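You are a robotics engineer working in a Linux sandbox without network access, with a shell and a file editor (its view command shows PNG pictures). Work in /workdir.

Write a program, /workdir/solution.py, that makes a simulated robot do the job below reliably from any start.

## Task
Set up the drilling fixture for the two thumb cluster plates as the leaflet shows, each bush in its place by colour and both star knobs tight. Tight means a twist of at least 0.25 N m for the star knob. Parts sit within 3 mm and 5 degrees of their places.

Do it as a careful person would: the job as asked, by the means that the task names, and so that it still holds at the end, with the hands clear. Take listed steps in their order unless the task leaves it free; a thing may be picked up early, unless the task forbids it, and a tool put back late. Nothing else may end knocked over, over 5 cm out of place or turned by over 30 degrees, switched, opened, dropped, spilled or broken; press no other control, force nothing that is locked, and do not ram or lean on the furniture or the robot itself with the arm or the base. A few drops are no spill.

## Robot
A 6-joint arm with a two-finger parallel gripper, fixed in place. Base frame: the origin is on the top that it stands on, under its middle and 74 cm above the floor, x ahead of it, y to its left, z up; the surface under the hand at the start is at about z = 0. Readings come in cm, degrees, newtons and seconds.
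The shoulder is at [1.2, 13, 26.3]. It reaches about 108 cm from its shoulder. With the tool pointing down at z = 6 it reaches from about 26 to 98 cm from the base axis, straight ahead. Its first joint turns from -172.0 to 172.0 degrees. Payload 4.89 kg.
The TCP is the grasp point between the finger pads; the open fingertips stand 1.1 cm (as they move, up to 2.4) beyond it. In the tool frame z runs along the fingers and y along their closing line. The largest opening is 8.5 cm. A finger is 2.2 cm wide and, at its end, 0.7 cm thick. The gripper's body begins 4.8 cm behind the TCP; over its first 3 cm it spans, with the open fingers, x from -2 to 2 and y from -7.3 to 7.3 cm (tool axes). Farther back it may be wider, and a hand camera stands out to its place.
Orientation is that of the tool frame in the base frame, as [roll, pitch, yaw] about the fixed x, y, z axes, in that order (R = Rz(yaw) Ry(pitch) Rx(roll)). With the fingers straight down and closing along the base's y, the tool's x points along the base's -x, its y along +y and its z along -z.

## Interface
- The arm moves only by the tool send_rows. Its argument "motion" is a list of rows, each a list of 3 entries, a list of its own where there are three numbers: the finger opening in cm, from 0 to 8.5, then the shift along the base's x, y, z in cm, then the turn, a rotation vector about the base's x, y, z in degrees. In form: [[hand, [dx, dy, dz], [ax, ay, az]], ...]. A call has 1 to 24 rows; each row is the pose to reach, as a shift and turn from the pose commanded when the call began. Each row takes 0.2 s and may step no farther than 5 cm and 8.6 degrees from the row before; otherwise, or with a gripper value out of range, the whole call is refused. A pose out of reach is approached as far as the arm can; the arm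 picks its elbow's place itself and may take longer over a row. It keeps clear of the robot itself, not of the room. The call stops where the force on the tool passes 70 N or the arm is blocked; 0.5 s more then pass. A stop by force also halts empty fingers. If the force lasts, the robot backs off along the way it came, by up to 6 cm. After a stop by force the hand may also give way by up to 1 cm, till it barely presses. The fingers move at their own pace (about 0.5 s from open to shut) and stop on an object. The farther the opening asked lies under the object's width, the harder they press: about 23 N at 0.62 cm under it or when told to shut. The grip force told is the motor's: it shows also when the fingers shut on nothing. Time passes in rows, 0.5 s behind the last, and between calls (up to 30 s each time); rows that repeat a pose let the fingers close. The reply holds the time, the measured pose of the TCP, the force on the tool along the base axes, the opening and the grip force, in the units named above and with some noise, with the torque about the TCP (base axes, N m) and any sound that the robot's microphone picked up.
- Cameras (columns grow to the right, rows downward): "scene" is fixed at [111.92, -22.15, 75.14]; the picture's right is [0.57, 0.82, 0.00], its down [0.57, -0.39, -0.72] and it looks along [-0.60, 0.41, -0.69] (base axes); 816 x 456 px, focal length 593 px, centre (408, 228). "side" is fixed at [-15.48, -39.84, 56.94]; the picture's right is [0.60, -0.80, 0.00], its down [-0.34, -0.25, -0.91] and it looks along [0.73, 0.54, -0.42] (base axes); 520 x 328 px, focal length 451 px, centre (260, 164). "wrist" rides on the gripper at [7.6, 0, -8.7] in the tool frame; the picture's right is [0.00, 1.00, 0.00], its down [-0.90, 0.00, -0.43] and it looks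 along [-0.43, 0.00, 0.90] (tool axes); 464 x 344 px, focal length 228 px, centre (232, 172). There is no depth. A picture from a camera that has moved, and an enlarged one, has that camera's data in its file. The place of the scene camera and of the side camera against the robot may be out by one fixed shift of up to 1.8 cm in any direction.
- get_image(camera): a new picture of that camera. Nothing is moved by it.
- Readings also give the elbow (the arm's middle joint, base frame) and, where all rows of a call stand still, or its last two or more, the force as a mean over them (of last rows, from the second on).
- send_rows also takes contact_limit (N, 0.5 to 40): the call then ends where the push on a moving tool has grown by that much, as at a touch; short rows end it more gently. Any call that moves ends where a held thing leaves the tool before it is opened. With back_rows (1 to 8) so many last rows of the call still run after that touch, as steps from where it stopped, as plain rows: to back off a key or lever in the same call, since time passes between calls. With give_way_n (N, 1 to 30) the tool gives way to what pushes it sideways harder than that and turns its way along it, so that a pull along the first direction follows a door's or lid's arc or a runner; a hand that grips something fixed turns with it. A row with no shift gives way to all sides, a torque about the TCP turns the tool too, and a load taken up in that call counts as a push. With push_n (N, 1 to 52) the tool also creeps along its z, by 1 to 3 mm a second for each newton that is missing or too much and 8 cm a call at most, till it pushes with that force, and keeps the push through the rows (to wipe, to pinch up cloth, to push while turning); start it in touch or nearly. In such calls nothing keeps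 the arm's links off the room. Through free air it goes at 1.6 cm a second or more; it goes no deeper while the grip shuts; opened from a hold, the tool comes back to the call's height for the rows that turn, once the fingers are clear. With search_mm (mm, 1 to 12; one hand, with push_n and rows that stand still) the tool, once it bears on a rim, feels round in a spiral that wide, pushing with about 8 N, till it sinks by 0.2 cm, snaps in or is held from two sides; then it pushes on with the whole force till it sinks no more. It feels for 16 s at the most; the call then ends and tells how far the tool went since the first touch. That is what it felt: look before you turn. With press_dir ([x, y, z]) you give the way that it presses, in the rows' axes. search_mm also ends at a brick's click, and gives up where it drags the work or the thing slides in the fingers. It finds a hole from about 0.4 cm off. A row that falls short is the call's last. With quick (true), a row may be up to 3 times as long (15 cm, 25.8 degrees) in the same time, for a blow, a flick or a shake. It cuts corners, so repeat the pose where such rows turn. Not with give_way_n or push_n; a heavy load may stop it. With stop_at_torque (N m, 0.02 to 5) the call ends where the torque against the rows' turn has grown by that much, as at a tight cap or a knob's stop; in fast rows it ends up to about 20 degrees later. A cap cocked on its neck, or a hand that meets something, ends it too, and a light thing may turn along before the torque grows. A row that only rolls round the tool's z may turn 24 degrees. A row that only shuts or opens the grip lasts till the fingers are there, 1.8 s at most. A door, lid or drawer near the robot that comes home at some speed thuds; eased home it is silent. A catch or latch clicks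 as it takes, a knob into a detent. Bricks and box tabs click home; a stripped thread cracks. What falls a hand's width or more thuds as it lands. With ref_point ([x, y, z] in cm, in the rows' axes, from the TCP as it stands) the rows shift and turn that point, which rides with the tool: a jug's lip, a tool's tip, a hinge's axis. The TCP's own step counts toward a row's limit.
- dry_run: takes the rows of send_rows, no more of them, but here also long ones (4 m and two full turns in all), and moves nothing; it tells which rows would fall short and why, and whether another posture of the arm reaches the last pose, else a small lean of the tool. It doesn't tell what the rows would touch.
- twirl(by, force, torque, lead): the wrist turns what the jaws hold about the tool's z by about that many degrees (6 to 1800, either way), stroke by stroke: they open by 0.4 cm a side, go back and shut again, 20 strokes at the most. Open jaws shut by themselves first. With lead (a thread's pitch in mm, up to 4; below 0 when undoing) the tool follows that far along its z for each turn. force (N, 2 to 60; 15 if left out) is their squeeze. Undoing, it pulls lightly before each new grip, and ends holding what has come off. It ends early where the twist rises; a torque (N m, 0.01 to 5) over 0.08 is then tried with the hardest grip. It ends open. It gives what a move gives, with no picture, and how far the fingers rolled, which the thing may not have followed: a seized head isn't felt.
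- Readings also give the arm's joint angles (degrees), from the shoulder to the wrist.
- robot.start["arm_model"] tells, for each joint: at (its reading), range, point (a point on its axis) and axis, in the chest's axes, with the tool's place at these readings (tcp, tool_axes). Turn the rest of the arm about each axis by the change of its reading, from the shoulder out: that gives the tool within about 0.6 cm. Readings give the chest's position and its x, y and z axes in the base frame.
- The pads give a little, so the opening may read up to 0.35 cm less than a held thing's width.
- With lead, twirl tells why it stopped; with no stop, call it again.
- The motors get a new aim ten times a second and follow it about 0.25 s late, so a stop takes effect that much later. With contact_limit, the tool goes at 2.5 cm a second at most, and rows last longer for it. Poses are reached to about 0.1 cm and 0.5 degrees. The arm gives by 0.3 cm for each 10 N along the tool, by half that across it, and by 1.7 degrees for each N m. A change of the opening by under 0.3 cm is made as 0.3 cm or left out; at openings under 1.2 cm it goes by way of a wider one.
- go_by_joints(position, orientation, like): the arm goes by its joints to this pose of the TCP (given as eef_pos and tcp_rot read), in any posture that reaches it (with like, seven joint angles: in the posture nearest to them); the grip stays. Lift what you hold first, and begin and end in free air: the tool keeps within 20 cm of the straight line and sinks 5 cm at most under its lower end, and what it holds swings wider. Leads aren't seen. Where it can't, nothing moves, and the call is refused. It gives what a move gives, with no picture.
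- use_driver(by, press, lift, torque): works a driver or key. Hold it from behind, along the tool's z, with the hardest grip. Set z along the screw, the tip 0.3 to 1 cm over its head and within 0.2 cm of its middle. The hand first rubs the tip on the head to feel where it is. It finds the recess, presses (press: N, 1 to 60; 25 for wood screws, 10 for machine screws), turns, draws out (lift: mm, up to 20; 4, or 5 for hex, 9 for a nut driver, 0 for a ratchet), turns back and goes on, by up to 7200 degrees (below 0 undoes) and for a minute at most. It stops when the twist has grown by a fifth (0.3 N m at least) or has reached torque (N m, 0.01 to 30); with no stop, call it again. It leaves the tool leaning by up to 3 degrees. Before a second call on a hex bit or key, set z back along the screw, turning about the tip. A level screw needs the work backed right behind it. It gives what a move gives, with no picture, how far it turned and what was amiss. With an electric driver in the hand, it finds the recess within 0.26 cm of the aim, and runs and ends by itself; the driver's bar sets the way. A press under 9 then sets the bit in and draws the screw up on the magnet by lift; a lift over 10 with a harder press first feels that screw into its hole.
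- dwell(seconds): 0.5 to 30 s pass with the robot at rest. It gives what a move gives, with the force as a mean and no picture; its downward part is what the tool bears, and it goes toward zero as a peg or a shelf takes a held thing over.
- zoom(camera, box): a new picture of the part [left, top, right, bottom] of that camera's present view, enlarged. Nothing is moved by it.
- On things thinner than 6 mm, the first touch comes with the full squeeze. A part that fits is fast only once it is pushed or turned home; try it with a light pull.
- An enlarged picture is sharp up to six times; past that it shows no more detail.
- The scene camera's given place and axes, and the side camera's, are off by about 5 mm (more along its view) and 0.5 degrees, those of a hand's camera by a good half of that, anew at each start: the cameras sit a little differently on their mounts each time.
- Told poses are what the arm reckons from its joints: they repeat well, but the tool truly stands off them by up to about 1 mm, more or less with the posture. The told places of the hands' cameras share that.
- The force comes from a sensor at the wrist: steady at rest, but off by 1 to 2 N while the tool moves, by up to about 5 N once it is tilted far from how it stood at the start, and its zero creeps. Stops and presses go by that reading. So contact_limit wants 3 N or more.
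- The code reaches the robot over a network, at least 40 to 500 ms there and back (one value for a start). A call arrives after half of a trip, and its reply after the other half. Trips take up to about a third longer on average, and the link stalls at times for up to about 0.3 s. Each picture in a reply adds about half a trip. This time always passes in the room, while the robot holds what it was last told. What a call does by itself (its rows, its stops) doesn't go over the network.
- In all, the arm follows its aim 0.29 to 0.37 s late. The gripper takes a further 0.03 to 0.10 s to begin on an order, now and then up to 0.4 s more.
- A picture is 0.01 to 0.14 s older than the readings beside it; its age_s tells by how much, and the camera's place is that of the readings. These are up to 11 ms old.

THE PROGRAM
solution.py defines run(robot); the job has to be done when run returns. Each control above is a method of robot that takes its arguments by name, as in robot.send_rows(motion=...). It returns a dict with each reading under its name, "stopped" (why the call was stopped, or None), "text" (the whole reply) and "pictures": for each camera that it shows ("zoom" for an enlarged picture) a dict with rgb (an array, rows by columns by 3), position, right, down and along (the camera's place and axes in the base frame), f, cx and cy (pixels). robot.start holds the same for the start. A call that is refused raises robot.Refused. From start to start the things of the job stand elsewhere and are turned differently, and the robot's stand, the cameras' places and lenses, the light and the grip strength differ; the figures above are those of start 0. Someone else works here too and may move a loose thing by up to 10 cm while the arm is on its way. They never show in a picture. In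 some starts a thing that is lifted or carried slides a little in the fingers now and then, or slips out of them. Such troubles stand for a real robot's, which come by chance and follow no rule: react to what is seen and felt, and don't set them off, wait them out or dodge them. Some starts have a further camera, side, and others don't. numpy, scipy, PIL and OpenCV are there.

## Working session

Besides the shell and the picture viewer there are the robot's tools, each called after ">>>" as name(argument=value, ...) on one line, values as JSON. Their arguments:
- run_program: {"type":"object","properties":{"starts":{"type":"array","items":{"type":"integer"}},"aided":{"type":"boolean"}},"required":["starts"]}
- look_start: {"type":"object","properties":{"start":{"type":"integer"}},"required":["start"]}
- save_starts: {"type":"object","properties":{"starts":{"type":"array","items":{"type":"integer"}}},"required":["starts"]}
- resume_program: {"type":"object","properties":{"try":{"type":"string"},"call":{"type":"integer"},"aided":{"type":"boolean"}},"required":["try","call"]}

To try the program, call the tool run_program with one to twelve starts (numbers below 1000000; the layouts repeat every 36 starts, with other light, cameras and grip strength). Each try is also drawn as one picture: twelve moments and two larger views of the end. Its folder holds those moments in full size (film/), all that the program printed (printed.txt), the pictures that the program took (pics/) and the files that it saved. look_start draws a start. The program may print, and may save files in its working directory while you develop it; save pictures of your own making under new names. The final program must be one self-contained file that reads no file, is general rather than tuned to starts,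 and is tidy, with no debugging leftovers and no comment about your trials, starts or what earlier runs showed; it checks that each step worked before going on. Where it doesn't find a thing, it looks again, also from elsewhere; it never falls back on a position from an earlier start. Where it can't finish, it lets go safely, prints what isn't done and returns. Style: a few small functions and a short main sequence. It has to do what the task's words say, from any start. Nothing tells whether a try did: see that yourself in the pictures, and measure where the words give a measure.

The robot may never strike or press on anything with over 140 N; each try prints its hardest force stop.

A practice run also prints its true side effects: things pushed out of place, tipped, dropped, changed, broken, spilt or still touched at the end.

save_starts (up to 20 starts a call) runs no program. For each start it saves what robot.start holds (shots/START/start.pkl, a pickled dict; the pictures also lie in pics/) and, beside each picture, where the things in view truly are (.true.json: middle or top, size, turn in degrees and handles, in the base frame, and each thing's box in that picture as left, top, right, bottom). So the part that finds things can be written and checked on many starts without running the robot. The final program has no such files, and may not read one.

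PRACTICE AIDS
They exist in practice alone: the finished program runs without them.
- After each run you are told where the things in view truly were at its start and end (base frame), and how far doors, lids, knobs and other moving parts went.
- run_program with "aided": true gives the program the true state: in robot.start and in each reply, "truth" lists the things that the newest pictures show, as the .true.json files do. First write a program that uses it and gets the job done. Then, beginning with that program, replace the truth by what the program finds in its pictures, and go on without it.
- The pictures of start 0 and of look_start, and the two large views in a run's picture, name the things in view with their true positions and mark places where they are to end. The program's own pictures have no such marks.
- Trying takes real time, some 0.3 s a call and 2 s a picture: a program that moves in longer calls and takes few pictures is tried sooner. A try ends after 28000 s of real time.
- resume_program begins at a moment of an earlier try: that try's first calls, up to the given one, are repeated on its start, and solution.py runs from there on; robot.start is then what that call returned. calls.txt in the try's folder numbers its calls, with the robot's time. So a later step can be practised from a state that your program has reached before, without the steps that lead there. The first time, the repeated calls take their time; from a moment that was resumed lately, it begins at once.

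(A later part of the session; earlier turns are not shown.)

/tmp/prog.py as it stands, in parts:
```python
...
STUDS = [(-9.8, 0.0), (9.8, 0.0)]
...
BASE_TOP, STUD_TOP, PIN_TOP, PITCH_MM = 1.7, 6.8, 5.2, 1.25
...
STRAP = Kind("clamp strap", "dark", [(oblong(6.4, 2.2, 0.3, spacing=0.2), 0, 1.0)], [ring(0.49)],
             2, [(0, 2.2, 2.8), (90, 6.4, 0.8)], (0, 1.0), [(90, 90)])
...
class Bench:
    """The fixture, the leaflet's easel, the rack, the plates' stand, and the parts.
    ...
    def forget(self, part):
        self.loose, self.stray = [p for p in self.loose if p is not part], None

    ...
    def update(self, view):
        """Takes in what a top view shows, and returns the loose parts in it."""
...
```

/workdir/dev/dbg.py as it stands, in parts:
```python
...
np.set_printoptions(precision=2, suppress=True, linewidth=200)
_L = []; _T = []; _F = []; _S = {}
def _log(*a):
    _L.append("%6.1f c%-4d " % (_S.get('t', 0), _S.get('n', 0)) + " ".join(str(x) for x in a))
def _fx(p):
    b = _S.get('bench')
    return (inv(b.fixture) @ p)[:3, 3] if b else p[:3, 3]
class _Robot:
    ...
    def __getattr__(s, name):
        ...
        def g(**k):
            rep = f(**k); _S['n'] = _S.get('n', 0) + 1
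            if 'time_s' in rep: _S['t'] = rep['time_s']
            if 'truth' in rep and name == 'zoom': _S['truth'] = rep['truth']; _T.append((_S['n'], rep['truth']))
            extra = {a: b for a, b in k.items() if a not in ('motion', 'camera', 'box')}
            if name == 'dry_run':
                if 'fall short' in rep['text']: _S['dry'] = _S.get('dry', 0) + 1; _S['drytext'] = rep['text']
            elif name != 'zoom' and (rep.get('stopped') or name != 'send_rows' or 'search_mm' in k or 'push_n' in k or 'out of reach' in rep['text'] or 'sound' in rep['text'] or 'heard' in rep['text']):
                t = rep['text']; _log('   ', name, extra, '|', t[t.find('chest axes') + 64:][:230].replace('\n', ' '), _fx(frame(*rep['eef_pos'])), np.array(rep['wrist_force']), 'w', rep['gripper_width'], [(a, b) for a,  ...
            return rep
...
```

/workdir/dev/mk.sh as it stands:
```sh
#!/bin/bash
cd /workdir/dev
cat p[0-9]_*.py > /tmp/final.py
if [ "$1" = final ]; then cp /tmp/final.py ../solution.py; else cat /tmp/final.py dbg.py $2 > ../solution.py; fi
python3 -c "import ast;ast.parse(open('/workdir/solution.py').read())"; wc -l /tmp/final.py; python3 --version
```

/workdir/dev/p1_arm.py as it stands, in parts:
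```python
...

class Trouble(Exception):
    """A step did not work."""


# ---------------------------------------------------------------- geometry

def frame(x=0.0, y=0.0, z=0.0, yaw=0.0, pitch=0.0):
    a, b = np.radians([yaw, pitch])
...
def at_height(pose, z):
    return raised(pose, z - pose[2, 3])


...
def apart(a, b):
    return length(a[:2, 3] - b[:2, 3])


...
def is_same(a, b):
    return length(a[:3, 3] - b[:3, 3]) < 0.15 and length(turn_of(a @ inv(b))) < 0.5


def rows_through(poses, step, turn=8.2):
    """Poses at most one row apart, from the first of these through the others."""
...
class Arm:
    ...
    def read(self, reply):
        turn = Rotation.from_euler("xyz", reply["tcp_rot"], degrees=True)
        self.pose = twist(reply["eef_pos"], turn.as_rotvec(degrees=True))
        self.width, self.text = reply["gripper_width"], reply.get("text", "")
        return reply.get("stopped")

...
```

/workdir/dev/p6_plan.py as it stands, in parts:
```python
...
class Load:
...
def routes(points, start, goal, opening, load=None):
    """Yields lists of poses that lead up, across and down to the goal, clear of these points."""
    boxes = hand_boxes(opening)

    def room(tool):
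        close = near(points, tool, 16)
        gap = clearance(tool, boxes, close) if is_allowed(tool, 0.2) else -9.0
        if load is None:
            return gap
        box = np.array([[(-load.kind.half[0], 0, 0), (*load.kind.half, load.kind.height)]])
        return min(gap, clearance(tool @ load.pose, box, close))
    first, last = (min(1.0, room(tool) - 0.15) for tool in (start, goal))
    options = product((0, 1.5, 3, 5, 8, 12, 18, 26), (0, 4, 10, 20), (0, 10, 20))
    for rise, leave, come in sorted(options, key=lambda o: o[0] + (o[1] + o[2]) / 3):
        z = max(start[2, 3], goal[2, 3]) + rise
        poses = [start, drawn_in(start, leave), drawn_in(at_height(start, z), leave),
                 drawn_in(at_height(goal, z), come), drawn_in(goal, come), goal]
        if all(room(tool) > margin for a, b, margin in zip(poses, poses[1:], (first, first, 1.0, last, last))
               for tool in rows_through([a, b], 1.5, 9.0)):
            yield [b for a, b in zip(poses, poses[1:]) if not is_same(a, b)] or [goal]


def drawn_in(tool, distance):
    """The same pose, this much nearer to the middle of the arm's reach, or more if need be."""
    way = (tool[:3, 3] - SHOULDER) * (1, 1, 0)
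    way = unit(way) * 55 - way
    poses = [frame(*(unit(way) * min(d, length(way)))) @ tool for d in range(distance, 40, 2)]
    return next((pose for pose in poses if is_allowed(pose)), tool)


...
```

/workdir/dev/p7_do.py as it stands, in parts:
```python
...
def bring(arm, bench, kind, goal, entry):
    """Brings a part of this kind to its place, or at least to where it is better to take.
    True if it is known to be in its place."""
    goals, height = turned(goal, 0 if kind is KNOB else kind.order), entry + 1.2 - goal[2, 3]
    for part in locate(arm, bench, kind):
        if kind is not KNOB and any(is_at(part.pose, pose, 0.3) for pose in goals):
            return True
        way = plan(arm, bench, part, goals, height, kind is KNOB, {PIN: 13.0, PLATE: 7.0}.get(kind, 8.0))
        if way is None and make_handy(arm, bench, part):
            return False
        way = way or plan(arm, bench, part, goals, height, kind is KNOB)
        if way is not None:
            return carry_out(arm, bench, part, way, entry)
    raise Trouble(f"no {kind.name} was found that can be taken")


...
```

>>> run_program(starts=[51,52,54,36,47,48,49,53], aided=true)

```text
start 51: the program ran to its end; ended at 1122 s after 513 calls; force stops 0; side effects: none; picture: runs/023_start51/film.png
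truly, at the start (base frame, cm): backing board middle [36.3, -35.0, 0.5], turned 126.0 degrees; thumb cluster plate middle [28.7, -6.5, 1.6], turned -46.0 degrees; thumb cluster plate middle [35.2, 0.1, 1.6], turned -44.0 degrees; drill template middle [54.7, -12.3, 0.5], turned 126.0 degrees; wide drill bush middle [43.9, -44.2, 1.0], turned -120.0 degrees; narrow drill bush middle [50.5, -39.3, 1.0], turned -28.0 degrees; narrow drill bush middle [52.7, -62.3, 1.0], turned -29.0 degrees; wide drill bush middle [51.8, -51.9, 1.0], turned 11.0 degrees; locating pin middle [67.0, -39.1, 3.0], turned -45.0 degrees; clamp strap middle [65.3, -22.0, 0.5], turned -16.0 degrees; clamp washer middle [72.6, -44.7, 2.2], turned -45.0 degrees; locating pin middle [69.8, -41.9, 3.0], turned -45.0 degrees; clamp strap middle [78.3, -32.3, 0.5], turned 19.0 degrees; clamp washer middle [75.5, -47.6, 2.2], turned -45.0 degrees; star knob middle [79.9, -43.3, 1.3], turned -62.0 degrees; star knob middle [87.7, -30.7, 1.3], turned -23.0 degrees
truly, at the end (base frame, cm): backing board middle [52.0, -25.8, 2.2], turned -45.0 degrees; thumb cluster plate middle [51.9, -25.8, 2.8], turned -45.0 degrees; thumb cluster plate middle [51.9, -25.8, 3.1], turned -45.0 degrees; drill template middle [52.0, -25.9, 3.8], turned -45.0 degrees; wide drill bush middle [48.5, -24.2, 4.3], turned -111.0 degrees; narrow drill bush middle [51.9, -23.9, 4.3], turned 0.0 degrees; narrow drill bush middle [51.6, -27.4, 4.3], turned -103.0 degrees; wide drill bush middle [55.0, -27.1, 4.3], turned 1.0 degrees; locating pin middle [49.0, -20.8, 2.8], turned -45.0 degrees; clamp strap middle [45.1, -18.9, 4.8], turned -45.0 degrees; clamp washer middle [45.1, -18.8, 5.5], turned -59.0 degrees; locating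 pin middle [54.9, -30.5, 2.8], turned -46.0 degrees; clamp strap middle [58.9, -32.7, 4.8], turned -45.0 degrees; clamp washer middle [58.9, -32.7, 5.5], turned -46.0 degrees; star knob middle [45.1, -18.9, 7.0], turned -116.0 degrees; star knob middle [58.9, -32.7, 7.0], turned -87.0 degrees
t=1122 retries=1 hunts=1 rss=287MB

start 52: the program ran to its end; ended at 970 s after 477 calls; force stops 0; side effects: none; picture: runs/023_start52/film.png
truly, at the start (base frame, cm): backing board middle [61.3, -4.8, 0.5], turned -42.0 degrees; thumb cluster plate middle [30.3, -5.2, 1.6], turned -79.0 degrees; thumb cluster plate middle [39.3, -3.3, 1.6], turned -77.0 degrees; drill template middle [75.9, -21.2, 0.5], turned -61.0 degrees; wide drill bush middle [57.2, -42.3, 1.0], turned 102.0 degrees; narrow drill bush middle [60.6, -32.6, 1.0], turned -126.0 degrees; narrow drill bush middle [68.8, -54.3, 1.0], turned -133.0 degrees; wide drill bush middle [62.2, -46.2, 1.0], turned 41.0 degrees; locating pin middle [74.0, -32.0, 3.0], turned -45.0 degrees; clamp strap middle [99.5, -23.5, 0.5], turned 113.0 degrees; clamp washer middle [79.7, -37.7, 2.2], turned -45.0 degrees; locating pin middle [76.9, -34.8, 3.0], turned -45.0 degrees; clamp strap middle [51.3, -24.2, 0.5], turned -172.0 degrees; clamp washer middle [82.5, -40.5, 2.2], turned -45.0 degrees; star knob middle [89.6, -36.9, 1.3], turned -41.0 degrees; star knob middle [85.4, -30.6, 1.3], turned -22.0 degrees
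truly, at the end (base frame, cm): backing board middle [59.0, -18.8, 2.3], turned -45.0 degrees; thumb cluster plate middle [59.0, -18.7, 3.1], turned -45.0 degrees; thumb cluster plate middle [59.0, -18.7, 2.8], turned -45.0 degrees; drill template middle [59.0, -18.7, 3.8], turned -45.0 degrees; wide drill bush middle [55.5, -17.0, 4.3], turned 87.0 degrees; narrow drill bush middle [59.0, -16.8, 4.3], turned -110.0 degrees; narrow drill bush middle [58.6, -20.2, 4.3], turned -43.0 degrees; wide drill bush middle [62.0, -19.9, 4.3], turned 40.0 degrees; locating pin middle [56.1, -13.8, 2.8], turned -45.0 degrees; clamp strap middle [65.9, -25.6, 4.8], turned 135.0 degrees; clamp washer middle [52.1, -11.9, 5.5], turned -45.0 degrees; locating pin middle [61.9, -23.5, 2.8], turned -45.0 degrees; clamp strap middle [52.1, -11.8, 4.8], turned 135.0 degrees; clamp washer middle [66.0, -25.7, 5.5], turned -45.0 degrees; star knob middle [66.0, -25.6, 7.0], turned -68.0 degrees; star knob middle [52.1, -11.8, 7.0], turned -73.0 degrees
t=970 retries=0 hunts=1 rss=273MB

start 54: the program did not end by itself; ended at 15133 s after 3111 calls; force stops 0; side effects: none; picture: runs/023_start54/film.png
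truly, at the start (base frame, cm): backing board middle [33.1, -37.4, 0.5], turned 152.0 degrees; thumb cluster plate middle [33.2, -9.0, 1.6], turned -51.0 degrees; thumb cluster plate middle [40.2, -3.1, 1.6], turned -49.0 degrees; drill template middle [65.8, -24.4, 0.5], turned -56.0 degrees; wide drill bush middle [49.4, -40.4, 1.0], turned -102.0 degrees; narrow drill bush middle [48.6, -48.8, 1.0], turned 62.0 degrees; narrow drill bush middle [57.3, -45.2, 1.0], turned 95.0 degrees; wide drill bush middle [70.0, -48.0, 1.6], turned -46.0 degrees; locating pin middle [67.5, -39.2, 3.0], turned -46.0 degrees; clamp strap middle [83.4, -33.5, 0.5], turned -73.0 degrees; clamp washer middle [73.1, -45.0, 2.2], turned -46.0 degrees; locating pin middle [70.3, -42.1, 3.0], turned -46.0 degrees; clamp strap middle [90.8, -24.0, 0.5], turned -96.0 degrees; clamp washer middle [75.9, -47.9, 2.2], turned -46.0 degrees; star knob middle [84.1, -44.6, 1.3], turned -39.0 degrees; star knob middle [79.2, -38.7, 1.3], turned -68.0 degrees
truly, at the end (base frame, cm): backing board middle [52.0, -25.8, 2.3], turned -45.0 degrees; thumb cluster plate middle [52.0, -25.8, 2.9], turned -45.0 degrees; thumb cluster plate middle [52.0, -25.9, 3.2], turned -45.0 degrees; drill template middle [52.0, -25.8, 3.8], turned -45.0 degrees; wide drill bush middle [48.5, -24.2, 4.4], turned -103.0 degrees; narrow drill bush middle [51.6, -27.3, 4.4], turned -13.0 degrees; narrow drill bush middle [51.9, -23.9, 4.4], turned 109.0 degrees; wide drill bush middle [55.0, -27.1, 4.4], turned -1.0 degrees; locating pin middle [49.0, -20.9, 2.8], turned -45.0 degrees; clamp strap middle [45.1, -18.9, 4.8], turned -45.0 degrees; clamp washer middle [73.1, -45.0, 2.2], turned -46.0 degrees;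 locating pin middle [54.9, -30.6, 2.8], turned -45.0 degrees; clamp strap middle [90.8, -24.0, 0.5], turned -96.0 degrees; clamp washer middle [75.9, -47.9, 2.2], turned -46.0 degrees; star knob middle [84.1, -44.6, 1.3], turned -39.0 degrees; star knob middle [79.2, -38.7, 1.3], turned -68.0 degrees

start 36: the program ran to its end; ended at 848 s after 436 calls; force stops 0; side effects: none; picture: runs/023_start36/film.png
truly, at the start (base frame, cm): backing board middle [48.5, 28.8, 0.5], turned 2.0 degrees; thumb cluster plate middle [22.6, 12.0, 1.6], turned 16.0 degrees; thumb cluster plate middle [19.9, 20.8, 1.6], turned 18.0 degrees; drill template middle [66.2, 29.6, 0.5], turned 177.0 degrees; wide drill bush middle [69.0, 4.9, 1.0], turned -164.0 degrees; narrow drill bush middle [66.1, 17.5, 1.0], turned 165.0 degrees; narrow drill bush middle [82.5, 27.7, 1.0], turned 157.0 degrees; wide drill bush middle [80.9, 6.8, 1.0], turned -9.0 degrees; locating pin middle [71.8, 20.5, 3.0], turned -1.0 degrees; clamp strap middle [47.8, 8.2, 0.5], turned 151.0 degrees; clamp washer middle [79.8, 20.3, 2.2], turned -1.0 degrees; locating pin middle [75.8, 20.4, 3.0], turned -1.0 degrees; clamp strap middle [69.2, 10.5, 0.5], turned -176.0 degrees; clamp washer middle [83.8, 20.2, 2.2], turned -1.0 degrees; star knob middle [75.5, 39.0, 1.3], turned 83.0 degrees; star knob middle [79.5, 47.3, 1.3], turned 12.0 degrees
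truly, at the end (base frame, cm): backing board middle [50.0, 18.5, 2.2], turned 0.0 degrees; thumb cluster plate middle [50.0, 18.5, 2.8], turned 0.0 degrees; thumb cluster plate middle [50.0, 18.6, 3.1], turned 0.0 degrees; drill template middle [50.0, 18.6, 3.8], turned 0.0 degrees; wide drill bush middle [46.4, 17.3, 4.3], turned -179.0 degrees; narrow drill bush middle [48.6, 19.9, 4.3], turned -179.0 degrees; narrow drill bush middle [50.8, 17.3, 4.3], turned -131.0 degrees; wide drill bush middle [53.0, 19.9, 4.3], turned -9.0 degrees; locating pin middle [44.4, 19.9, 2.8], turned 0.0 degrees; clamp strap middle [40.2, 18.5, 4.8], turned -180.0 degrees; clamp washer middle [40.2, 18.5, 5.5], turned 14.0 degrees; locating pin middle [55.4, 17.2, 2.8], turned 0.0 degrees; clamp strap middle [59.9, 18.5, 4.8], turned -180.0 degrees; clamp washer middle [59.8, 18.5, 5.5], turned -1.0 degrees; star knob middle [40.2, 18.5, 7.0], turned 63.0 degrees; star knob middle [59.8, 18.5, 7.0], turned -72.0 degrees
t=848 retries=0 hunts=0 rss=171MB

start 47: the program ran to its end; ended at 953 s after 498 calls; force stops 0; side effects: none; picture: runs/023_start47/film.png
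truly, at the start (base frame, cm): backing board middle [59.0, -1.7, 0.5], turned -44.0 degrees; thumb cluster plate middle [34.3, -4.2, 1.6], turned -34.0 degrees; thumb cluster plate middle [39.3, 3.6, 1.6], turned -32.0 degrees; drill template middle [42.6, -29.5, 0.5], turned -99.0 degrees; wide drill bush middle [80.8, -33.0, 1.0], turned -93.0 degrees; narrow drill bush middle [72.0, -45.5, 1.0], turned 20.0 degrees; narrow drill bush middle [78.2, -25.4, 1.0], turned 82.0 degrees; wide drill bush middle [76.6, -40.8, 1.6], turned -45.0 degrees; locating pin middle [74.0, -32.0, 3.0], turned -45.0 degrees; clamp strap middle [63.6, -54.4, 0.5], turned 12.0 degrees; clamp washer middle [79.7, -37.7, 2.2], turned -45.0 degrees; locating pin middle [76.9, -34.8, 3.0], turned -45.0 degrees; clamp strap middle [88.0, -29.2, 0.5], turned -38.0 degrees; clamp washer middle [82.5, -40.5, 2.2], turned -45.0 degrees; star knob middle [90.6, -38.0, 1.3], turned -94.0 degrees; star knob middle [87.5, -21.3, 1.3], turned -48.0 degrees
truly, at the end (base frame, cm): backing board middle [59.0, -18.8, 2.3], turned -45.0 degrees; thumb cluster plate middle [59.1, -18.8, 2.8], turned -45.0 degrees; thumb cluster plate middle [59.1, -18.8, 3.1], turned -45.0 degrees; drill template middle [59.1, -18.8, 3.8], turned -45.0 degrees; wide drill bush middle [55.6, -17.1, 4.3], turned 163.0 degrees; narrow drill bush middle [59.0, -16.9, 4.3], turned 36.0 degrees; narrow drill bush middle [58.7, -20.2, 4.3], turned 153.0 degrees; wide drill bush middle [62.2, -20.0, 4.3], turned -90.0 degrees; locating pin middle [56.1, -13.8, 2.8], turned -45.0 degrees; clamp strap middle [66.0, -25.7, 4.8], turned -45.0 degrees; clamp washer middle [52.1, -11.8, 5.5], turned -46.0 degrees; locating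 pin middle [61.9, -23.5, 2.8], turned -43.0 degrees; clamp strap middle [52.2, -11.8, 4.8], turned -45.0 degrees; clamp washer middle [66.0, -25.6, 5.5], turned -45.0 degrees; star knob middle [66.0, -25.6, 7.0], turned -129.0 degrees; star knob middle [52.1, -11.8, 7.0], turned 110.0 degrees
t=953 retries=0 hunts=1 rss=281MB

start 48: the program ran to its end; ended at 940 s after 478 calls; force stops 0; side effects: none; picture: runs/023_start48/film.png
truly, at the start (base frame, cm): backing board middle [40.4, -25.6, 0.5], turned -90.0 degrees; thumb cluster plate middle [21.2, -8.0, 1.6], turned -104.0 degrees; thumb cluster plate middle [30.1, -10.1, 1.6], turned -102.0 degrees; drill template middle [39.9, -45.3, 0.5], turned -98.0 degrees; wide drill bush middle [9.1, -55.6, 1.0], turned 157.0 degrees; narrow drill bush middle [10.1, -44.7, 1.0], turned -80.0 degrees; narrow drill bush middle [9.1, -63.2, 1.0], turned 149.0 degrees; wide drill bush middle [16.1, -65.9, 1.0], turned -150.0 degrees; locating pin middle [29.7, -55.0, 3.0], turned -90.0 degrees; clamp strap middle [39.2, -63.6, 0.5], turned 111.0 degrees; clamp washer middle [29.7, -63.0, 2.2], turned -90.0 degrees; locating pin middle [29.7, -59.0, 3.0], turned -90.0 degrees; clamp strap middle [54.1, -64.8, 0.5], turned 88.0 degrees; clamp washer middle [29.7, -67.0, 2.2], turned -90.0 degrees; star knob middle [34.0, -73.3, 1.3], turned -13.0 degrees; star knob middle [46.6, -69.1, 1.3], turned -127.0 degrees
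truly, at the end (base frame, cm): backing board middle [28.5, -35.0, 2.2], turned -90.0 degrees; thumb cluster plate middle [28.5, -35.1, 3.1], turned -90.0 degrees; thumb cluster plate middle [28.5, -35.0, 2.8], turned -90.0 degrees; drill template middle [28.5, -35.1, 3.8], turned -90.0 degrees; wide drill bush middle [27.2, -31.5, 4.3], turned 156.0 degrees; narrow drill bush middle [29.8, -33.7, 4.3], turned -49.0 degrees; narrow drill bush middle [27.2, -35.8, 4.3], turned -105.0 degrees; wide drill bush middle [29.8, -38.1, 4.3], turned -151.0 degrees; locating pin middle [29.9, -29.4, 2.8], turned -88.0 degrees; clamp strap middle [28.4, -25.3, 4.8], turned 90.0 degrees; locating pin middle [27.2, -40.4, 2.8], turned -91.0 degrees; clamp strap middle [28.5, -44.8, 4.8], turned 89.0 degrees; clamp washer middle [28.5, -44.7, 5.5], turned -90.0 degrees; star knob middle [28.5, -44.8, 7.0], turned -59.0 degrees; star knob middle [28.5, -25.2, 7.0], turned -179.0 degrees; bush stand middle [27.5, -61.0, 1.2], turned -90.0 degrees
t=940 retries=0 hunts=1 rss=272MB

start 49: the program ran to its end; ended at 961 s after 486 calls; force stops 1, the hardest at 70 N; side effects: none; picture: runs/023_start49/film.png
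truly, at the start (base frame, cm): backing board middle [52.0, 5.2, 0.5], turned 114.0 degrees; thumb cluster plate middle [31.2, 10.6, 1.6], turned -57.0 degrees; thumb cluster plate middle [38.8, 15.8, 1.6], turned -55.0 degrees; drill template middle [66.9, -10.8, 0.5], turned -50.0 degrees; wide drill bush middle [66.7, -30.9, 1.6], turned -45.0 degrees; narrow drill bush middle [40.7, -29.4, 1.0], turned -114.0 degrees; narrow drill bush middle [57.3, -37.0, 1.0], turned 100.0 degrees; wide drill bush middle [61.1, -42.5, 1.0], turned 130.0 degrees; locating pin middle [67.0, -25.0, 3.0], turned -45.0 degrees; clamp strap middle [50.6, -27.2, 0.5], turned -154.0 degrees; clamp washer middle [72.6, -30.6, 2.2], turned -45.0 degrees; locating pin middle [69.8, -27.8, 3.0], turned -45.0 degrees; clamp strap middle [84.1, -21.5, 0.5], turned 18.0 degrees; clamp washer middle [75.4, -33.4, 2.2], turned -45.0 degrees; star knob middle [76.9, -24.9, 1.3], turned -54.0 degrees; star knob middle [92.9, -18.8, 1.3], turned -167.0 degrees
truly, at the end (base frame, cm): backing board middle [51.9, -11.7, 2.2], turned -45.0 degrees; thumb cluster plate middle [51.9, -11.7, 3.1], turned -45.0 degrees; thumb cluster plate middle [51.9, -11.7, 2.8], turned -45.0 degrees; drill template middle [52.0, -11.7, 3.8], turned -45.0 degrees; wide drill bush middle [48.5, -10.1, 4.3], turned -61.0 degrees; narrow drill bush middle [51.9, -9.8, 4.3], turned -83.0 degrees; narrow drill bush middle [51.6, -13.2, 4.3], turned -170.0 degrees; wide drill bush middle [55.0, -12.9, 4.3], turned 130.0 degrees; locating pin middle [49.0, -6.7, 2.8], turned -44.0 degrees; clamp strap middle [45.0, -4.8, 4.8], turned 135.0 degrees; locating pin middle [54.9, -16.4, 2.8], turned -45.0 degrees; clamp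 strap middle [58.8, -18.6, 4.8], turned -45.0 degrees; clamp washer middle [58.9, -18.7, 5.5], turned -45.0 degrees; star knob middle [45.0, -4.7, 7.0], turned -104.0 degrees; star knob middle [58.9, -18.6, 7.0], turned 140.0 degrees; bush stand middle [69.6, -30.8, 1.2], turned -45.0 degrees
t=961 retries=0 hunts=0 rss=186MB

start 53: the program ran to its end; ended at 946 s after 526 calls; force stops 0; side effects: none; picture: runs/023_start53/film.png
truly, at the start (base frame, cm): backing board middle [50.4, 10.3, 0.5], turned 1.0 degrees; thumb cluster plate middle [29.1, 15.8, 1.6], turned -24.0 degrees; thumb cluster plate middle [32.7, 24.3, 1.6], turned -22.0 degrees; drill template middle [62.6, 36.3, 0.5], turned -2.0 degrees; wide drill bush middle [72.6, 17.0, 1.0], turned -74.0 degrees; narrow drill bush middle [64.8, 14.1, 1.0], turned -98.0 degrees; narrow drill bush middle [95.5, 20.6, 0.9], turned -66.0 degrees; wide drill bush middle [86.6, 29.2, 1.0], turned -134.0 degrees; locating pin middle [79.9, 24.7, 3.0], turned 0.0 degrees; clamp strap middle [65.3, 7.7, 0.5], turned 175.0 degrees; clamp washer middle [87.9, 24.7, 2.2], turned 0.0 degrees; locating pin middle [83.9, 24.7, 3.0], turned 0.0 degrees; clamp strap middle [86.2, 36.4, 0.5], turned -140.0 degrees; clamp washer middle [91.9, 24.7, 2.2], turned 0.0 degrees; star knob middle [95.5, 34.4, 1.3], turned 24.0 degrees; star knob middle [88.2, 44.5, 1.3], turned 107.0 degrees
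truly, at the end (base frame, cm): backing board middle [59.9, 23.6, 2.3], turned 0.0 degrees; thumb cluster plate middle [59.8, 23.5, 3.1], turned 0.0 degrees; thumb cluster plate middle [59.8, 23.5, 2.8], turned 0.0 degrees; drill template middle [59.8, 23.6, 3.8], turned 0.0 degrees; wide drill bush middle [56.2, 22.3, 4.3], turned 179.0 degrees; narrow drill bush middle [58.4, 24.9, 4.3], turned -83.0 degrees; narrow drill bush middle [60.5, 22.3, 4.3], turned 44.0 degrees; wide drill bush middle [62.8, 24.9, 4.3], turned 150.0 degrees; locating pin middle [54.3, 25.0, 2.8], turned 1.0 degrees; clamp strap middle [50.1, 23.5, 4.8], turned -180.0 degrees; clamp washer middle [50.1, 23.5, 5.5], turned 0.0 degrees; locating pin middle [65.3, 22.2, 2.8], turned 5.0 degrees; clamp strap middle [69.7, 23.6, 4.8], turned 180.0 degrees; clamp washer middle [69.7, 23.5, 5.5], turned 0.0 degrees; star knob middle [69.7, 23.5, 7.0], turned 3.0 degrees; star knob middle [50.1, 23.5, 7.0], turned 62.0 degrees
t=946 retries=1 hunts=3 rss=279MB
```

```bash
cd /workdir; ls runs/023_start54 | head; sed -n 330,420p runs/023_start54/calls.txt | awk '{printf "%s:%s:%s ", $1,$2,substr($4,1,4)}'; echo; grep -n "Trying\|HUNT" runs/023_*/log.txt | cut -c10-200
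```

```text
calls.txt
film
film.png
pics
printed.txt
solution.py
330:426.1:send 331:426.4:dry_ 332:427.8:send 333:431.2:send 334:431.4:zoom 335:432.7:send 336:433.9:send 337:437.1:send 338:438.5:send 339:440.1:send 340:440.3:zoom 341:440.6:dry_ 342:440.9:dry_ 343:442.5:send 344:445.5:send 345:445.7:zoom 346:452.3:dry_ 347:452.9:dry_ 348:457.2:dry_ 349:465.3:dry_ 350:465.8:dry_ 351:466.4:dry_ 352:466.9:dry_ 353:474.8:dry_ 354:491.3:dry_ 355:499.4:dry_ 356:499.7:dry_ 357:504.3:dry_ 358:508.6:dry_ 359:536.3:dry_ 360:544.4:dry_ 361:551.8:dry_ 362:552.2:dry_ 363:579.0:dry_ 364:587.1:dry_ 365:591.3:dry_ 366:595.3:dry_ 367:622.0:dry_ 368:630.1:dry_ 369:638.0:dry_ 370:638.4:dry_ 371:665.1:dry_ 372:672.3:dry_ 373:672.7:dry_ 374:676.6:dry_ 375:680.5:dry_ 376:706.7:dry_ 377:714.3:dry_ 378:721.3:dry_ 379:721.6:dry_ 380:740.9:dry_ 381:741.4:dry_ 382:745.6:dry_ 383:753.2:dry_ 384:753.7:dry_ 385:754.4:dry_ 386:754.9:dry_ 387:764.1:dry_ 388:770.0:send 389:770.3:dry_ 390:771.9:send 391:774.6:send 392:774.9:dry_ 393:776.9:send 394:777.1:zoom 395:777.4:zoom 396:777.7:dry_ 397:779.9:send 398:780.1:zoom 399:780.4:zoom 400:780.8:dry_ 401:784.4:send 402:784.6:zoom 403:785.0:zoom 404:785.3:dry_ 405:787.9:send 406:788.1:zoom 407:788.5:zoom 408:788.8:dry_ 409:792.2:send 410:792.4:zoom 411:792.7:zoom 412:797.6:dry_ 413:797.9:dry_ 414:800.9:send 415:802.7:send 416:802.9:zoom 417:810.8:dry_ 418:811.4:dry_ 419:816.3:dry_ 420:821.7:dry_ 
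start47/log.txt:169: 760.2 c476    HUNT star knob at [ 13.17 -15.79   2.  ] cpu 4 ('mid', array([ 57.15, -39.41,   1.25]), 'fx', array([ 13.21, -15.92,   1.25]), 'tilt 0 share 0.95') truth [(
start48/log.txt:54: 209.4 c162    HUNT thumb cluster plate at [-25.48  -1.51   2.  ] cpu 4 ('mid', array([26.42, -9.35,  1.46]), 'fx', array([-25.68,  -2.05,   1.46]), 'tilt 0 share 0.99') tr
start51/log.txt:35: 166.8 c118  PRINT Trying again: the backing board is no longer where it was.
start51/log.txt:42: 229.3 c168    HUNT backing board at [-10.81 -26.16   2.  ] cpu 2 ('mid', array([ 25.85, -36.71,   0.39]), 'fx', array([-10.78, -26.18,   0.39]), 'tilt 0 share 1.00') truth
start52/log.txt:120: 468.7 c355    HUNT clamp strap at [  6.18 -15.85   2.  ] cpu 3 ('mid', array([ 52.24, -34.49,   0.36]), 'fx', array([  6.36, -15.89,   0.36]), 'tilt 0 share 0.95') truth 
start53/log.txt:29: 106.0 c86   PRINT Trying again: a move was stopped (stopped in row 3: the held thing left the tool; the commanded pose is now the measured one).
start53/log.txt:103: 345.6 c298    HUNT black bush at [ 19.82 -16.81   2.  ] cpu 4 ('mid', array([79.73,  6.65,  0.81]), 'fx', array([ 19.9 , -16.85,   0.81]), 'tilt 63 share 0.81') truth [([
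start53/log.txt:155: 529.6 c449    HUNT star knob at [ 15.57 -16.17   2.  ] cpu 4 ('mid', array([75.44,  7.23,  1.27]), 'fx', array([ 15.61, -16.26,   1.27]), 'tilt 0 share 0.95') truth [([95
start53/log.txt:174: 757.0 c504    HUNT star knob at [ 15.48 -16.08   2.  ] cpu 4 ('mid', array([75.37,  7.34,  1.25]), 'fx', array([ 15.54, -16.16,   1.25]), 'tilt 0 share 0.95') truth [([75
```

View /workdir/runs/023_start54/film.png

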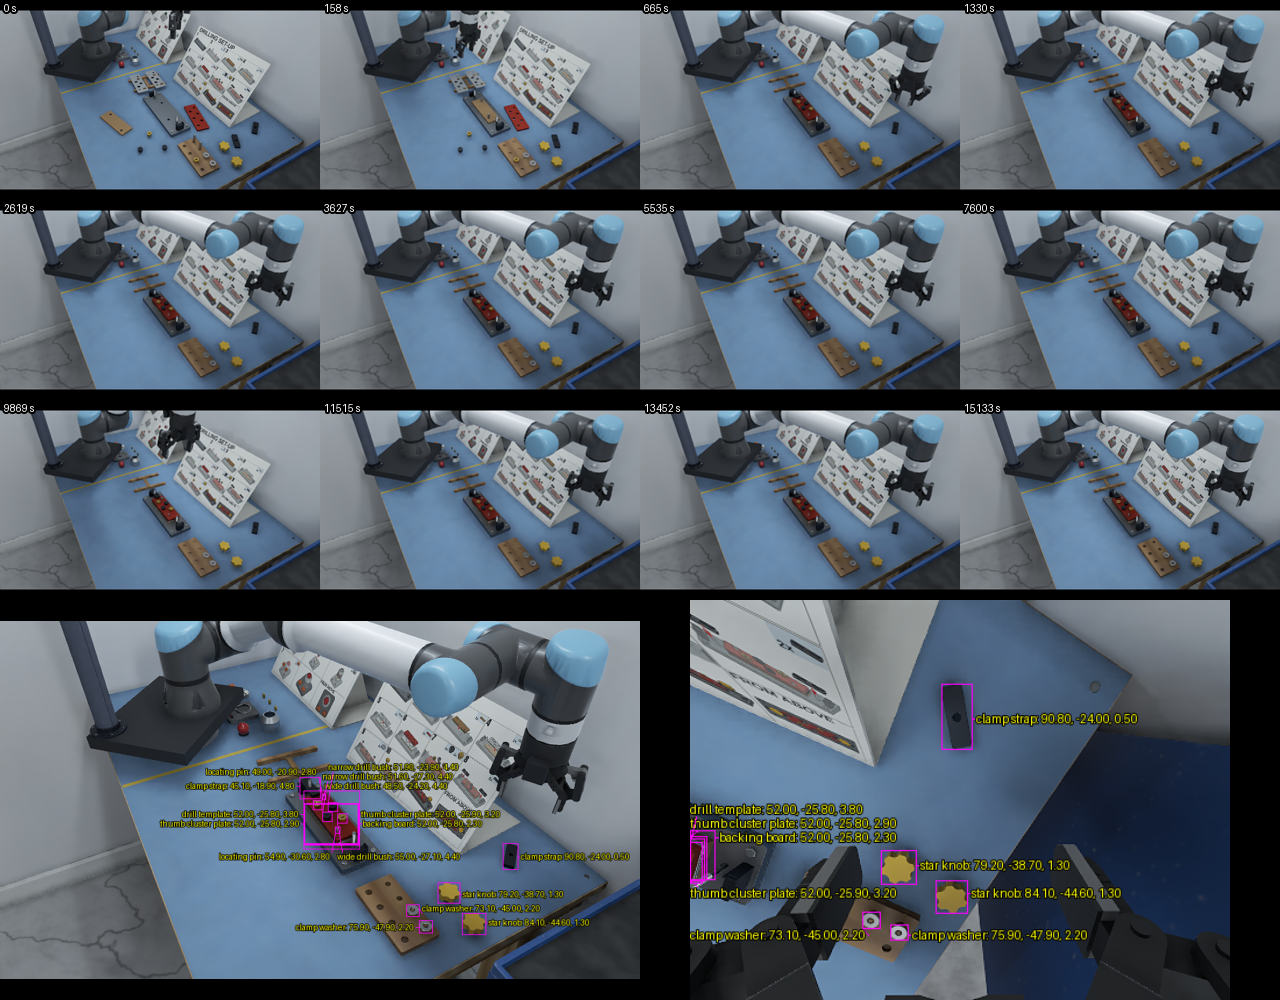

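```bash
cd /workdir/dev; python3 - <<'E'
def sub(f,a,b):
    s=open(f).read(); assert s.count(a)==1,(f,a,s.count(a)); open(f,'w').write(s.replace(a,b))
sub('p6_plan.py','''    first, last = (min(1.0, room(tool) - 0.15) for tool in (start, goal))
    options = product((0, 1.5, 3, 5, 8, 12, 18, 26), (0, 4, 10, 20), (0, 10, 20))
    for rise, leave, come in sorted(options, key=lambda o: o[0] + (o[1] + o[2]) / 3):
        z = max(start[2, 3], goal[2, 3]) + rise
        poses = [start, drawn_in(start, leave), drawn_in(at_height(start, z), leave),
                 drawn_in(at_height(goal, z), come), drawn_in(goal, come), goal]
        if all(room(tool) > margin for a, b, margin in zip(poses, poses[1:], (first, first, 1.0, last, last))
               for tool in rows_through([a, b], 1.5, 9.0)):
            yield [b for a, b in zip(poses, poses[1:]) if not is_same(a, b)] or [goal]
''','''
    def is_clear(poses, margin):
        return all(room(tool) > margin for tool in rows_through(poses, 1.5, 9.0))

    @cache
    def ascent(from_goal, inward, rise):
        tool = goal if from_goal else start
        top = at_height(tool, max(start[2, 3], goal[2, 3]) + rise)
        poses = [tool, drawn_in(tool, inward), drawn_in(top, inward)]
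        return poses if is_clear(poses, min(1.0, room(tool) - 0.15)) else None
    options = product((0, 1.5, 3, 5, 8, 12, 18, 26), (0, 4, 10, 20), (0, 10, 20))
    for rise, leave, come in sorted(options, key=lambda o: o[0] + (o[1] + o[2]) / 3):
        down = ascent(True, come, rise)
        up = down and ascent(False, leave, rise)
        if up and is_clear([up[-1], down[-1]], 1.0):
            poses = up + down[::-1]
            yield [b for a, b in zip(poses, poses[1:]) if not is_same(a, b)] or [goal]
''')
sub('p6_plan.py','''    for rise, leave, come in sorted(options, key=lambda o: o[0] + (o[1] + o[2]) / 3):''','''    for rise, leave, come in sorted(options, key=lambda o: o[0] + (o[1] + o[2]) / 3):''')
sub('p1_arm.py','''class Trouble(Exception):
    """A step did not work."""
''','''class Trouble(Exception):
    """A step did not work."""


class Impasse(Trouble):
    """A step cannot be done, however often it is tried."""
''')
sub('p7_do.py','raise Trouble(f"no {kind.name} was found that can be taken")','raise Impasse(f"no {kind.name} was found that can be taken")')
sub('dbg.py',"""            rep = f(**k); _S['n']""","""            if _tm.time() - _T0 > _S.get('wall', 4200) or _S.get('t', 0) > _S.get('sim', 2400): raise RuntimeError('dev guard')
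            rep = f(**k); _S['n']""")
sub('dbg.py',"_L = []; _T","_T0 = _tm.time(); _L = []; _T")
sub('dbg.py',"_S['drytext'] = rep['text']","_S['drytext'] = rep['text']; _S.get('verbose') and _log('    DRY', rep['text'][:600].replace('\\n', ' '), np.round([[*m[1], *m[2]] for m in k['motion']], 0).tolist())")
E
cat > only.py <<'E'

LEAFLET = [(STRAP, STUDS[1:], 1.8, STUD_TOP)]
_S.update(verbose=True, wall=420, sim=330)
_prep = prepare
def prepare(arm):
    b = _prep(arm); s = [p for p in b.loose if p.kind is STRAP]
    b.forget(min(s, key=lambda p: apart(p.pose, b.fixture))); _sp = Bench.sighted_parts
    Bench.sighted_parts = lambda b, v: [p for p in _sp(b, v) if p.kind is not STRAP or _fx(p.pose)[1] > 22]
    return b
E
./mk.sh dev only.py
```

```text
1592 /tmp/final.py
Python 3.13.15
```

>>> run_program(starts=[54], aided=true)

```text
start 54: the program ran to its end; ended at 247 s after 206 calls; force stops 0; side effects: dj strap0 is still touched; picture: runs/024_start54/film.png
truly, at the start (base frame, cm): backing board middle [33.1, -37.4, 0.5], turned 152.0 degrees; thumb cluster plate middle [33.2, -9.0, 1.6], turned -51.0 degrees; thumb cluster plate middle [40.2, -3.1, 1.6], turned -49.0 degrees; drill template middle [65.8, -24.4, 0.5], turned -56.0 degrees; wide drill bush middle [49.4, -40.4, 1.0], turned -102.0 degrees; narrow drill bush middle [48.6, -48.8, 1.0], turned 62.0 degrees; narrow drill bush middle [57.3, -45.2, 1.0], turned 95.0 degrees; wide drill bush middle [70.0, -48.0, 1.6], turned -46.0 degrees; locating pin middle [67.5, -39.2, 3.0], turned -46.0 degrees; clamp strap middle [83.4, -33.5, 0.5], turned -73.0 degrees; clamp washer middle [73.1, -45.0, 2.2], turned -46.0 degrees; locating pin middle [70.3, -42.1, 3.0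], turned -46.0 degrees; clamp strap middle [90.8, -24.0, 0.5], turned -96.0 degrees; clamp washer middle [75.9, -47.9, 2.2], turned -46.0 degrees; star knob middle [84.1, -44.6, 1.3], turned -39.0 degrees; star knob middle [79.2, -38.7, 1.3], turned -68.0 degrees
truly, at the end (base frame, cm): backing board middle [33.1, -37.4, 0.5], turned 152.0 degrees; thumb cluster plate middle [33.2, -9.0, 1.6], turned -51.0 degrees; thumb cluster plate middle [40.2, -3.1, 1.6], turned -49.0 degrees; drill template middle [65.8, -24.4, 0.5], turned -56.0 degrees; wide drill bush middle [49.4, -40.4, 1.0], turned -102.0 degrees; narrow drill bush middle [48.6, -48.8, 1.0], turned 62.0 degrees; narrow drill bush middle [57.3, -45.2, 1.0], turned 95.0 degrees; wide drill bush middle [70.0, -48.0, 1.6], turned -46.0 degrees; locating pin middle [67.5, -39.2, 3.0], turned -46.0 degrees; clamp strap middle [58.9, -32.8, 4.5], turned -44.0 degrees; clamp washer middle [73.1, -45.0, 2.2], turned -46.0 degrees; locating pin middle [70.3, -42.1, 3.0], turned -46.0 degrees; clamp strap middle [90.8, -24.0, 0.5], turned -96.0 degrees; clamp washer middle [75.9, -47.9, 2.2], turned -46.0 degrees; star knob middle [84.1, -44.6, 1.3], turned -39.0 degrees; star knob middle [79.2, -38.7, 1.3], turned -68.0 degrees
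 + entry + 0.8 - goal[2, 3]), 0.7)
    ~~~~~~~~^^^^^^^^^^^^^^^^^^^^^^^^^^^^^^^^^^^^^^^^^^^^^^^^^^^^^^^^^^^^^^^^^
  File "solution.py", line 191, in move
    stopped = self.glide(goal, step)
  File "solution.py", line 183, in glide
    stopped = self.send(batch, **options)
  File "solution.py", line 172, in send
    return self.call(self.robot.send_rows, motion=self.motion(rows), **options)
           ~~~~~~~~~^^^^^^^^^^^^^^^^^^^^^^^^^^^^^^^^^^^^^^^^^^^^^^^^^^^^^^^^^^^
  File "solution.py", line 167, in call
    return self.read(control(**arguments))
                     ~~~~~~~^^^^^^^^^^^^^
  File "solution.py", line 1609, in g
    if _tm.time() - _T0 > _S.get('wall', 4200) or _S.get('t', 0) > _S.get('sim', 2400): raise RuntimeError('dev guard')
                                                                                        ^^^^^^^^^^^^^^^^^^^^^^^^^^^^^^^
RuntimeError: dev guard

t=247 retries=0 hunts=1 rss=268MB
```

```bash
cd /workdir; grep -n "stock\|cal \|plan\|near\|HUNT" runs/024_start54/log.txt | cut -c1-130,600-900 | sed 's/  */ /g' | head -30; grep -c DRY runs/024_start54/log.txt; grep DRY runs/024_start54/log.txt | sed -n '8p;12p;20p;40p' | cut -c1-900; grep -o "easel.*" runs/024_start54/log.txt
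```

```text
2: 22.8 c27 stock 18 [('drill template', [8.7, 10.8, 0.0]), ('backing board', [-5.4, -21.7, 0.0]), ('thumb cluster plate', [-24 1.9, 0.6]), ('locating pin', [24.1, -2.5, 0.6]), ('locating pin', [24.1, 1.9, 0.6])] easel [-0.83 18.5 0. ]
11: 45.7 c42 cal [ 51.98 -25.83 -0. ] -45.02 [ 0.11 -0.08 0.32] [-0.19 0.26 0.36]
12: 45.7 c42 stock 16 [('drill template', [8.8, 10.7, 0.0]), ('backing board', [-5.1, -21.5, 0.0]), ('thumb cluster plate', [-2.5, 1.4, 0.6])] easel [-0.5 18.17 0. ]
13: 56.6 c47 near [('clamp strap', [26.2, 28.7, 0.0], 0.97)]
24: 56.6 c57 plan clamp strap [26.19 28.74 0. ] tilt 0 to [9.8 0. 1.8] 0 cpu 5.7 dry 10 None
30: 56.6 c62 plan clamp strap [26.19 28.74 0. ] tilt 0 to [ 21.5 -28.5 0. ] 0 cpu 4.5 dry 5 None
35: 56.6 c66 plan clamp strap [26.19 28.74 0. ] tilt 0 to [ 21.5 -28.5 0.7] 0 cpu 4.0 dry 4 None
41: 56.6 c71 plan clamp strap [26.19 28.74 0. ] tilt 0 to [ 11.17 -30.83 0. ] 0 cpu 4.6 dry 5 None
46: 56.6 c75 plan clamp strap [26.19 28.74 0. ] tilt 0 to [ 11.17 -30.83 0.7 ] 0 cpu 4.0 dry 4 None
52: 56.6 c80 plan clamp strap [26.19 28.74 0. ] tilt 0 to [ 1.83 -33.83 0. ] 0 cpu 5.2 dry 5 None
57: 56.6 c84 plan clamp strap [26.19 28.74 0. ] tilt 0 to [ 1.83 -33.83 0.7 ] 0 cpu 4.5 dry 4 None
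70: 56.6 c96 plan clamp strap [26.19 28.74 0. ] tilt 0 to [9.8 0. 1.8] 0 cpu 6.8 dry 12 None
71: 129.8 c120 stock 14 [('drill template', [8.8, 10.8, 0.0]), ('backing board', [-5.1, -21.5, 0.0]), ('thumb cluster plate', [-2
72: 139.6 c125 near [('clamp strap', [26.2, 28.7, 0.0], 0.99)]
83: 139.6 c135 plan clamp strap [26.17 28.72 0. ] tilt 0 to [9.8 0. 1.8] 0 cpu 5.3 dry 10 None
89: 139.6 c140 plan clamp strap [26.17 28.72 0. ] tilt 0 to [ 21.83 -27.83 0. ] 0 cpu 4.8 dry 5 None
95: 139.6 c145 plan clamp strap [26.17 28.72 0. ] tilt 0 to [ 21.83 -27.83 0.7 ] 0 cpu 4.2 dry 5 None
101: 139.6 c150 plan clamp strap [26.17 28.72 0. ] tilt 0 to [ 10.5 -30.17 0. ] 0 cpu 4.6 dry 5 None
107: 139.6 c155 plan clamp strap [26.17 28.72 0. ] tilt 0 to [ 10.5 -30.17 0.7 ] 0 cpu 3.9 dry 5 None
113: 139.6 c160 plan clamp strap [26.17 28.72 0. ] tilt 0 to [ 2.83 -33.5 0. ] 0 cpu 5.0 dry 5 None
119: 139.6 c165 plan clamp strap [26.17 28.72 0. ] tilt 0 to [ 2.83 -33.5 0.7 ] 0 cpu 4.6 dry 5 None
132: 139.6 c177 plan clamp strap [26.17 28.72 0. ] tilt 0 to [9.8 0. 1.8] 0 cpu 6.5 dry 12 None
133: 203.9 c189 HUNT clamp strap at [27.76 16.72 2. ] cpu 3 ('mid', array([ 83.44, -33.6 , 0.4 ]), 'fx', array([27.73, 16.7
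134: 203.9 c190 plan clamp strap [27.73 16.76 -0.1 ] tilt 0 to [9.8 0. 1.8] 0 cpu 0.4 dry 0 slant 0/0 tool [ 0. -0. 2.74]
101
  56.6 c55       DRY would fall short: row 4, 5, 6, 7, 8, 9 (row 4: joint 6 at its end (1 is at the shoulder); short by 0.4 cm and 73.0 degrees; another posture of the arm reaches the last pose) [[0.0, 1.0, 0.0, -1.0, -7.0, 47.0], [1.0, 3.0, 0.0, -1.0, -14.0, 94.0], [1.0, 4.0, 0.0, -3.0, -23.0, 141.0], [2.0, 6.0, 0.0, 5.0, 29.0, -167.0], [2.0, 6.0, -16.0, 5.0, 29.0, -167.0], [2.0, 6.0, -18.0, 5.0, 29.0, -167.0], [2.0, 6.0, -16.0, 5.0, 29.0, -167.0], [2.0, 6.0, -2.0, 5.0, 29.0, -167.0], [-9.0, 3.0, -2.0, -8.0, -17.0, 146.0], [-20.0, 0.0, -2.0, -14.0, -8.0, 104.0], [-30.0, -3.0, -2.0, -20.0, -5.0, 60.0], [-30.0, -3.0, -10.0, -20.0, -5.0, 60.0], [-30.0, -3.0, -16.0, -20.0, -5.0, 60.0]]
  56.6 c59       DRY would fall short: row 4, 5, 6, 7, 8, 9 (row 4: joint 6 at its end (1 is at the shoulder); short by 0.5 cm and 72.0 degrees; another posture of the arm reaches the last pose) [[0.0, 1.0, 0.0, -1.0, -7.0, 47.0], [1.0, 2.0, 0.0, -1.0, -14.0, 94.0], [1.0, 4.0, 0.0, -3.0, -23.0, 141.0], [2.0, 5.0, 0.0, 5.0, 29.0, -167.0], [2.0, 5.0, -16.0, 5.0, 29.0, -167.0], [2.0, 5.0, -18.0, 5.0, 29.0, -167.0], [2.0, 5.0, -16.0, 5.0, 29.0, -167.0], [2.0, 5.0, -8.0, 5.0, 29.0, -167.0], [-13.0, -7.0, -8.0, -7.0, -15.0, 141.0], [-28.0, -19.0, -8.0, -13.0, -6.0, 94.0], [-43.0, -30.0, -8.0, -20.0, -3.0, 45.0], [-43.0, -30.0, -16.0, -20.0, -3.0, 45.0], [-43.0, -30.0, -18.0, -20.0, -3.0, 45.0]]
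  56.6 c67       DRY would fall short: row 4, 5, 6, 7, 8, 9 (row 4: joint 6 at its end (1 is at the shoulder); short by 0.4 cm and 73.0 degrees; another posture of the arm reaches the last pose) [[0.0, 1.0, 0.0, -2.0, -6.0, 47.0], [1.0, 2.0, 0.0, -4.0, -11.0, 94.0], [1.0, 4.0, 0.0, -4.0, -17.0, 142.0], [2.0, 5.0, 0.0, 4.0, 20.0, -168.0], [2.0, 5.0, -16.0, 4.0, 20.0, -168.0], [2.0, 5.0, -18.0, 4.0, 20.0, -168.0], [2.0, 5.0, -16.0, 4.0, 20.0, -168.0], [2.0, 5.0, -11.0, 4.0, 20.0, -168.0], [-16.0, -5.0, -11.0, -6.0, -11.0, 137.0], [-34.0, -15.0, -11.0, -10.0, -4.0, 84.0], [-51.0, -25.0, -11.0, -14.0, 0.0, 31.0], [-51.0, -25.0, -16.0, -14.0, 0.0, 31.0], [-51.0, -25.0, -18.0, -14.0, 0.0, 31.0]]
  56.6 c87       DRY would fall short: row 4, 5, 6, 7, 8, 9 (row 4: joint 6 at its end (1 is at the shoulder); short by 0.4 cm and 72.0 degrees; another posture of the arm reaches the last pose) [[0.0, 1.0, 0.0, -1.0, -7.0, 47.0], [1.0, 2.0, 0.0, -1.0, -14.0, 94.0], [1.0, 3.0, 0.0, -3.0, -23.0, 141.0], [2.0, 4.0, 0.0, 5.0, 29.0, -167.0], [2.0, 4.0, -16.0, 5.0, 29.0, -167.0], [2.0, 4.0, -18.0, 5.0, 29.0, -167.0], [2.0, 4.0, -16.0, 5.0, 29.0, -167.0], [2.0, 4.0, -2.0, 5.0, 29.0, -167.0], [-9.0, 2.0, -2.0, -8.0, -17.0, 146.0], [-20.0, 0.0, -2.0, -14.0, -8.0, 104.0], [-31.0, -2.0, -2.0, -20.0, -5.0, 60.0], [-31.0, -2.0, -10.0, -20.0, -5.0, 60.0], [-31.0, -2.0, -16.0, -20.0, -5.0, 60.0]]
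easel [-0.83 18.5   0.  ]
easel [-0.5  18.17  0.  ]
easel [-0.5  18.17  0.  ]
```

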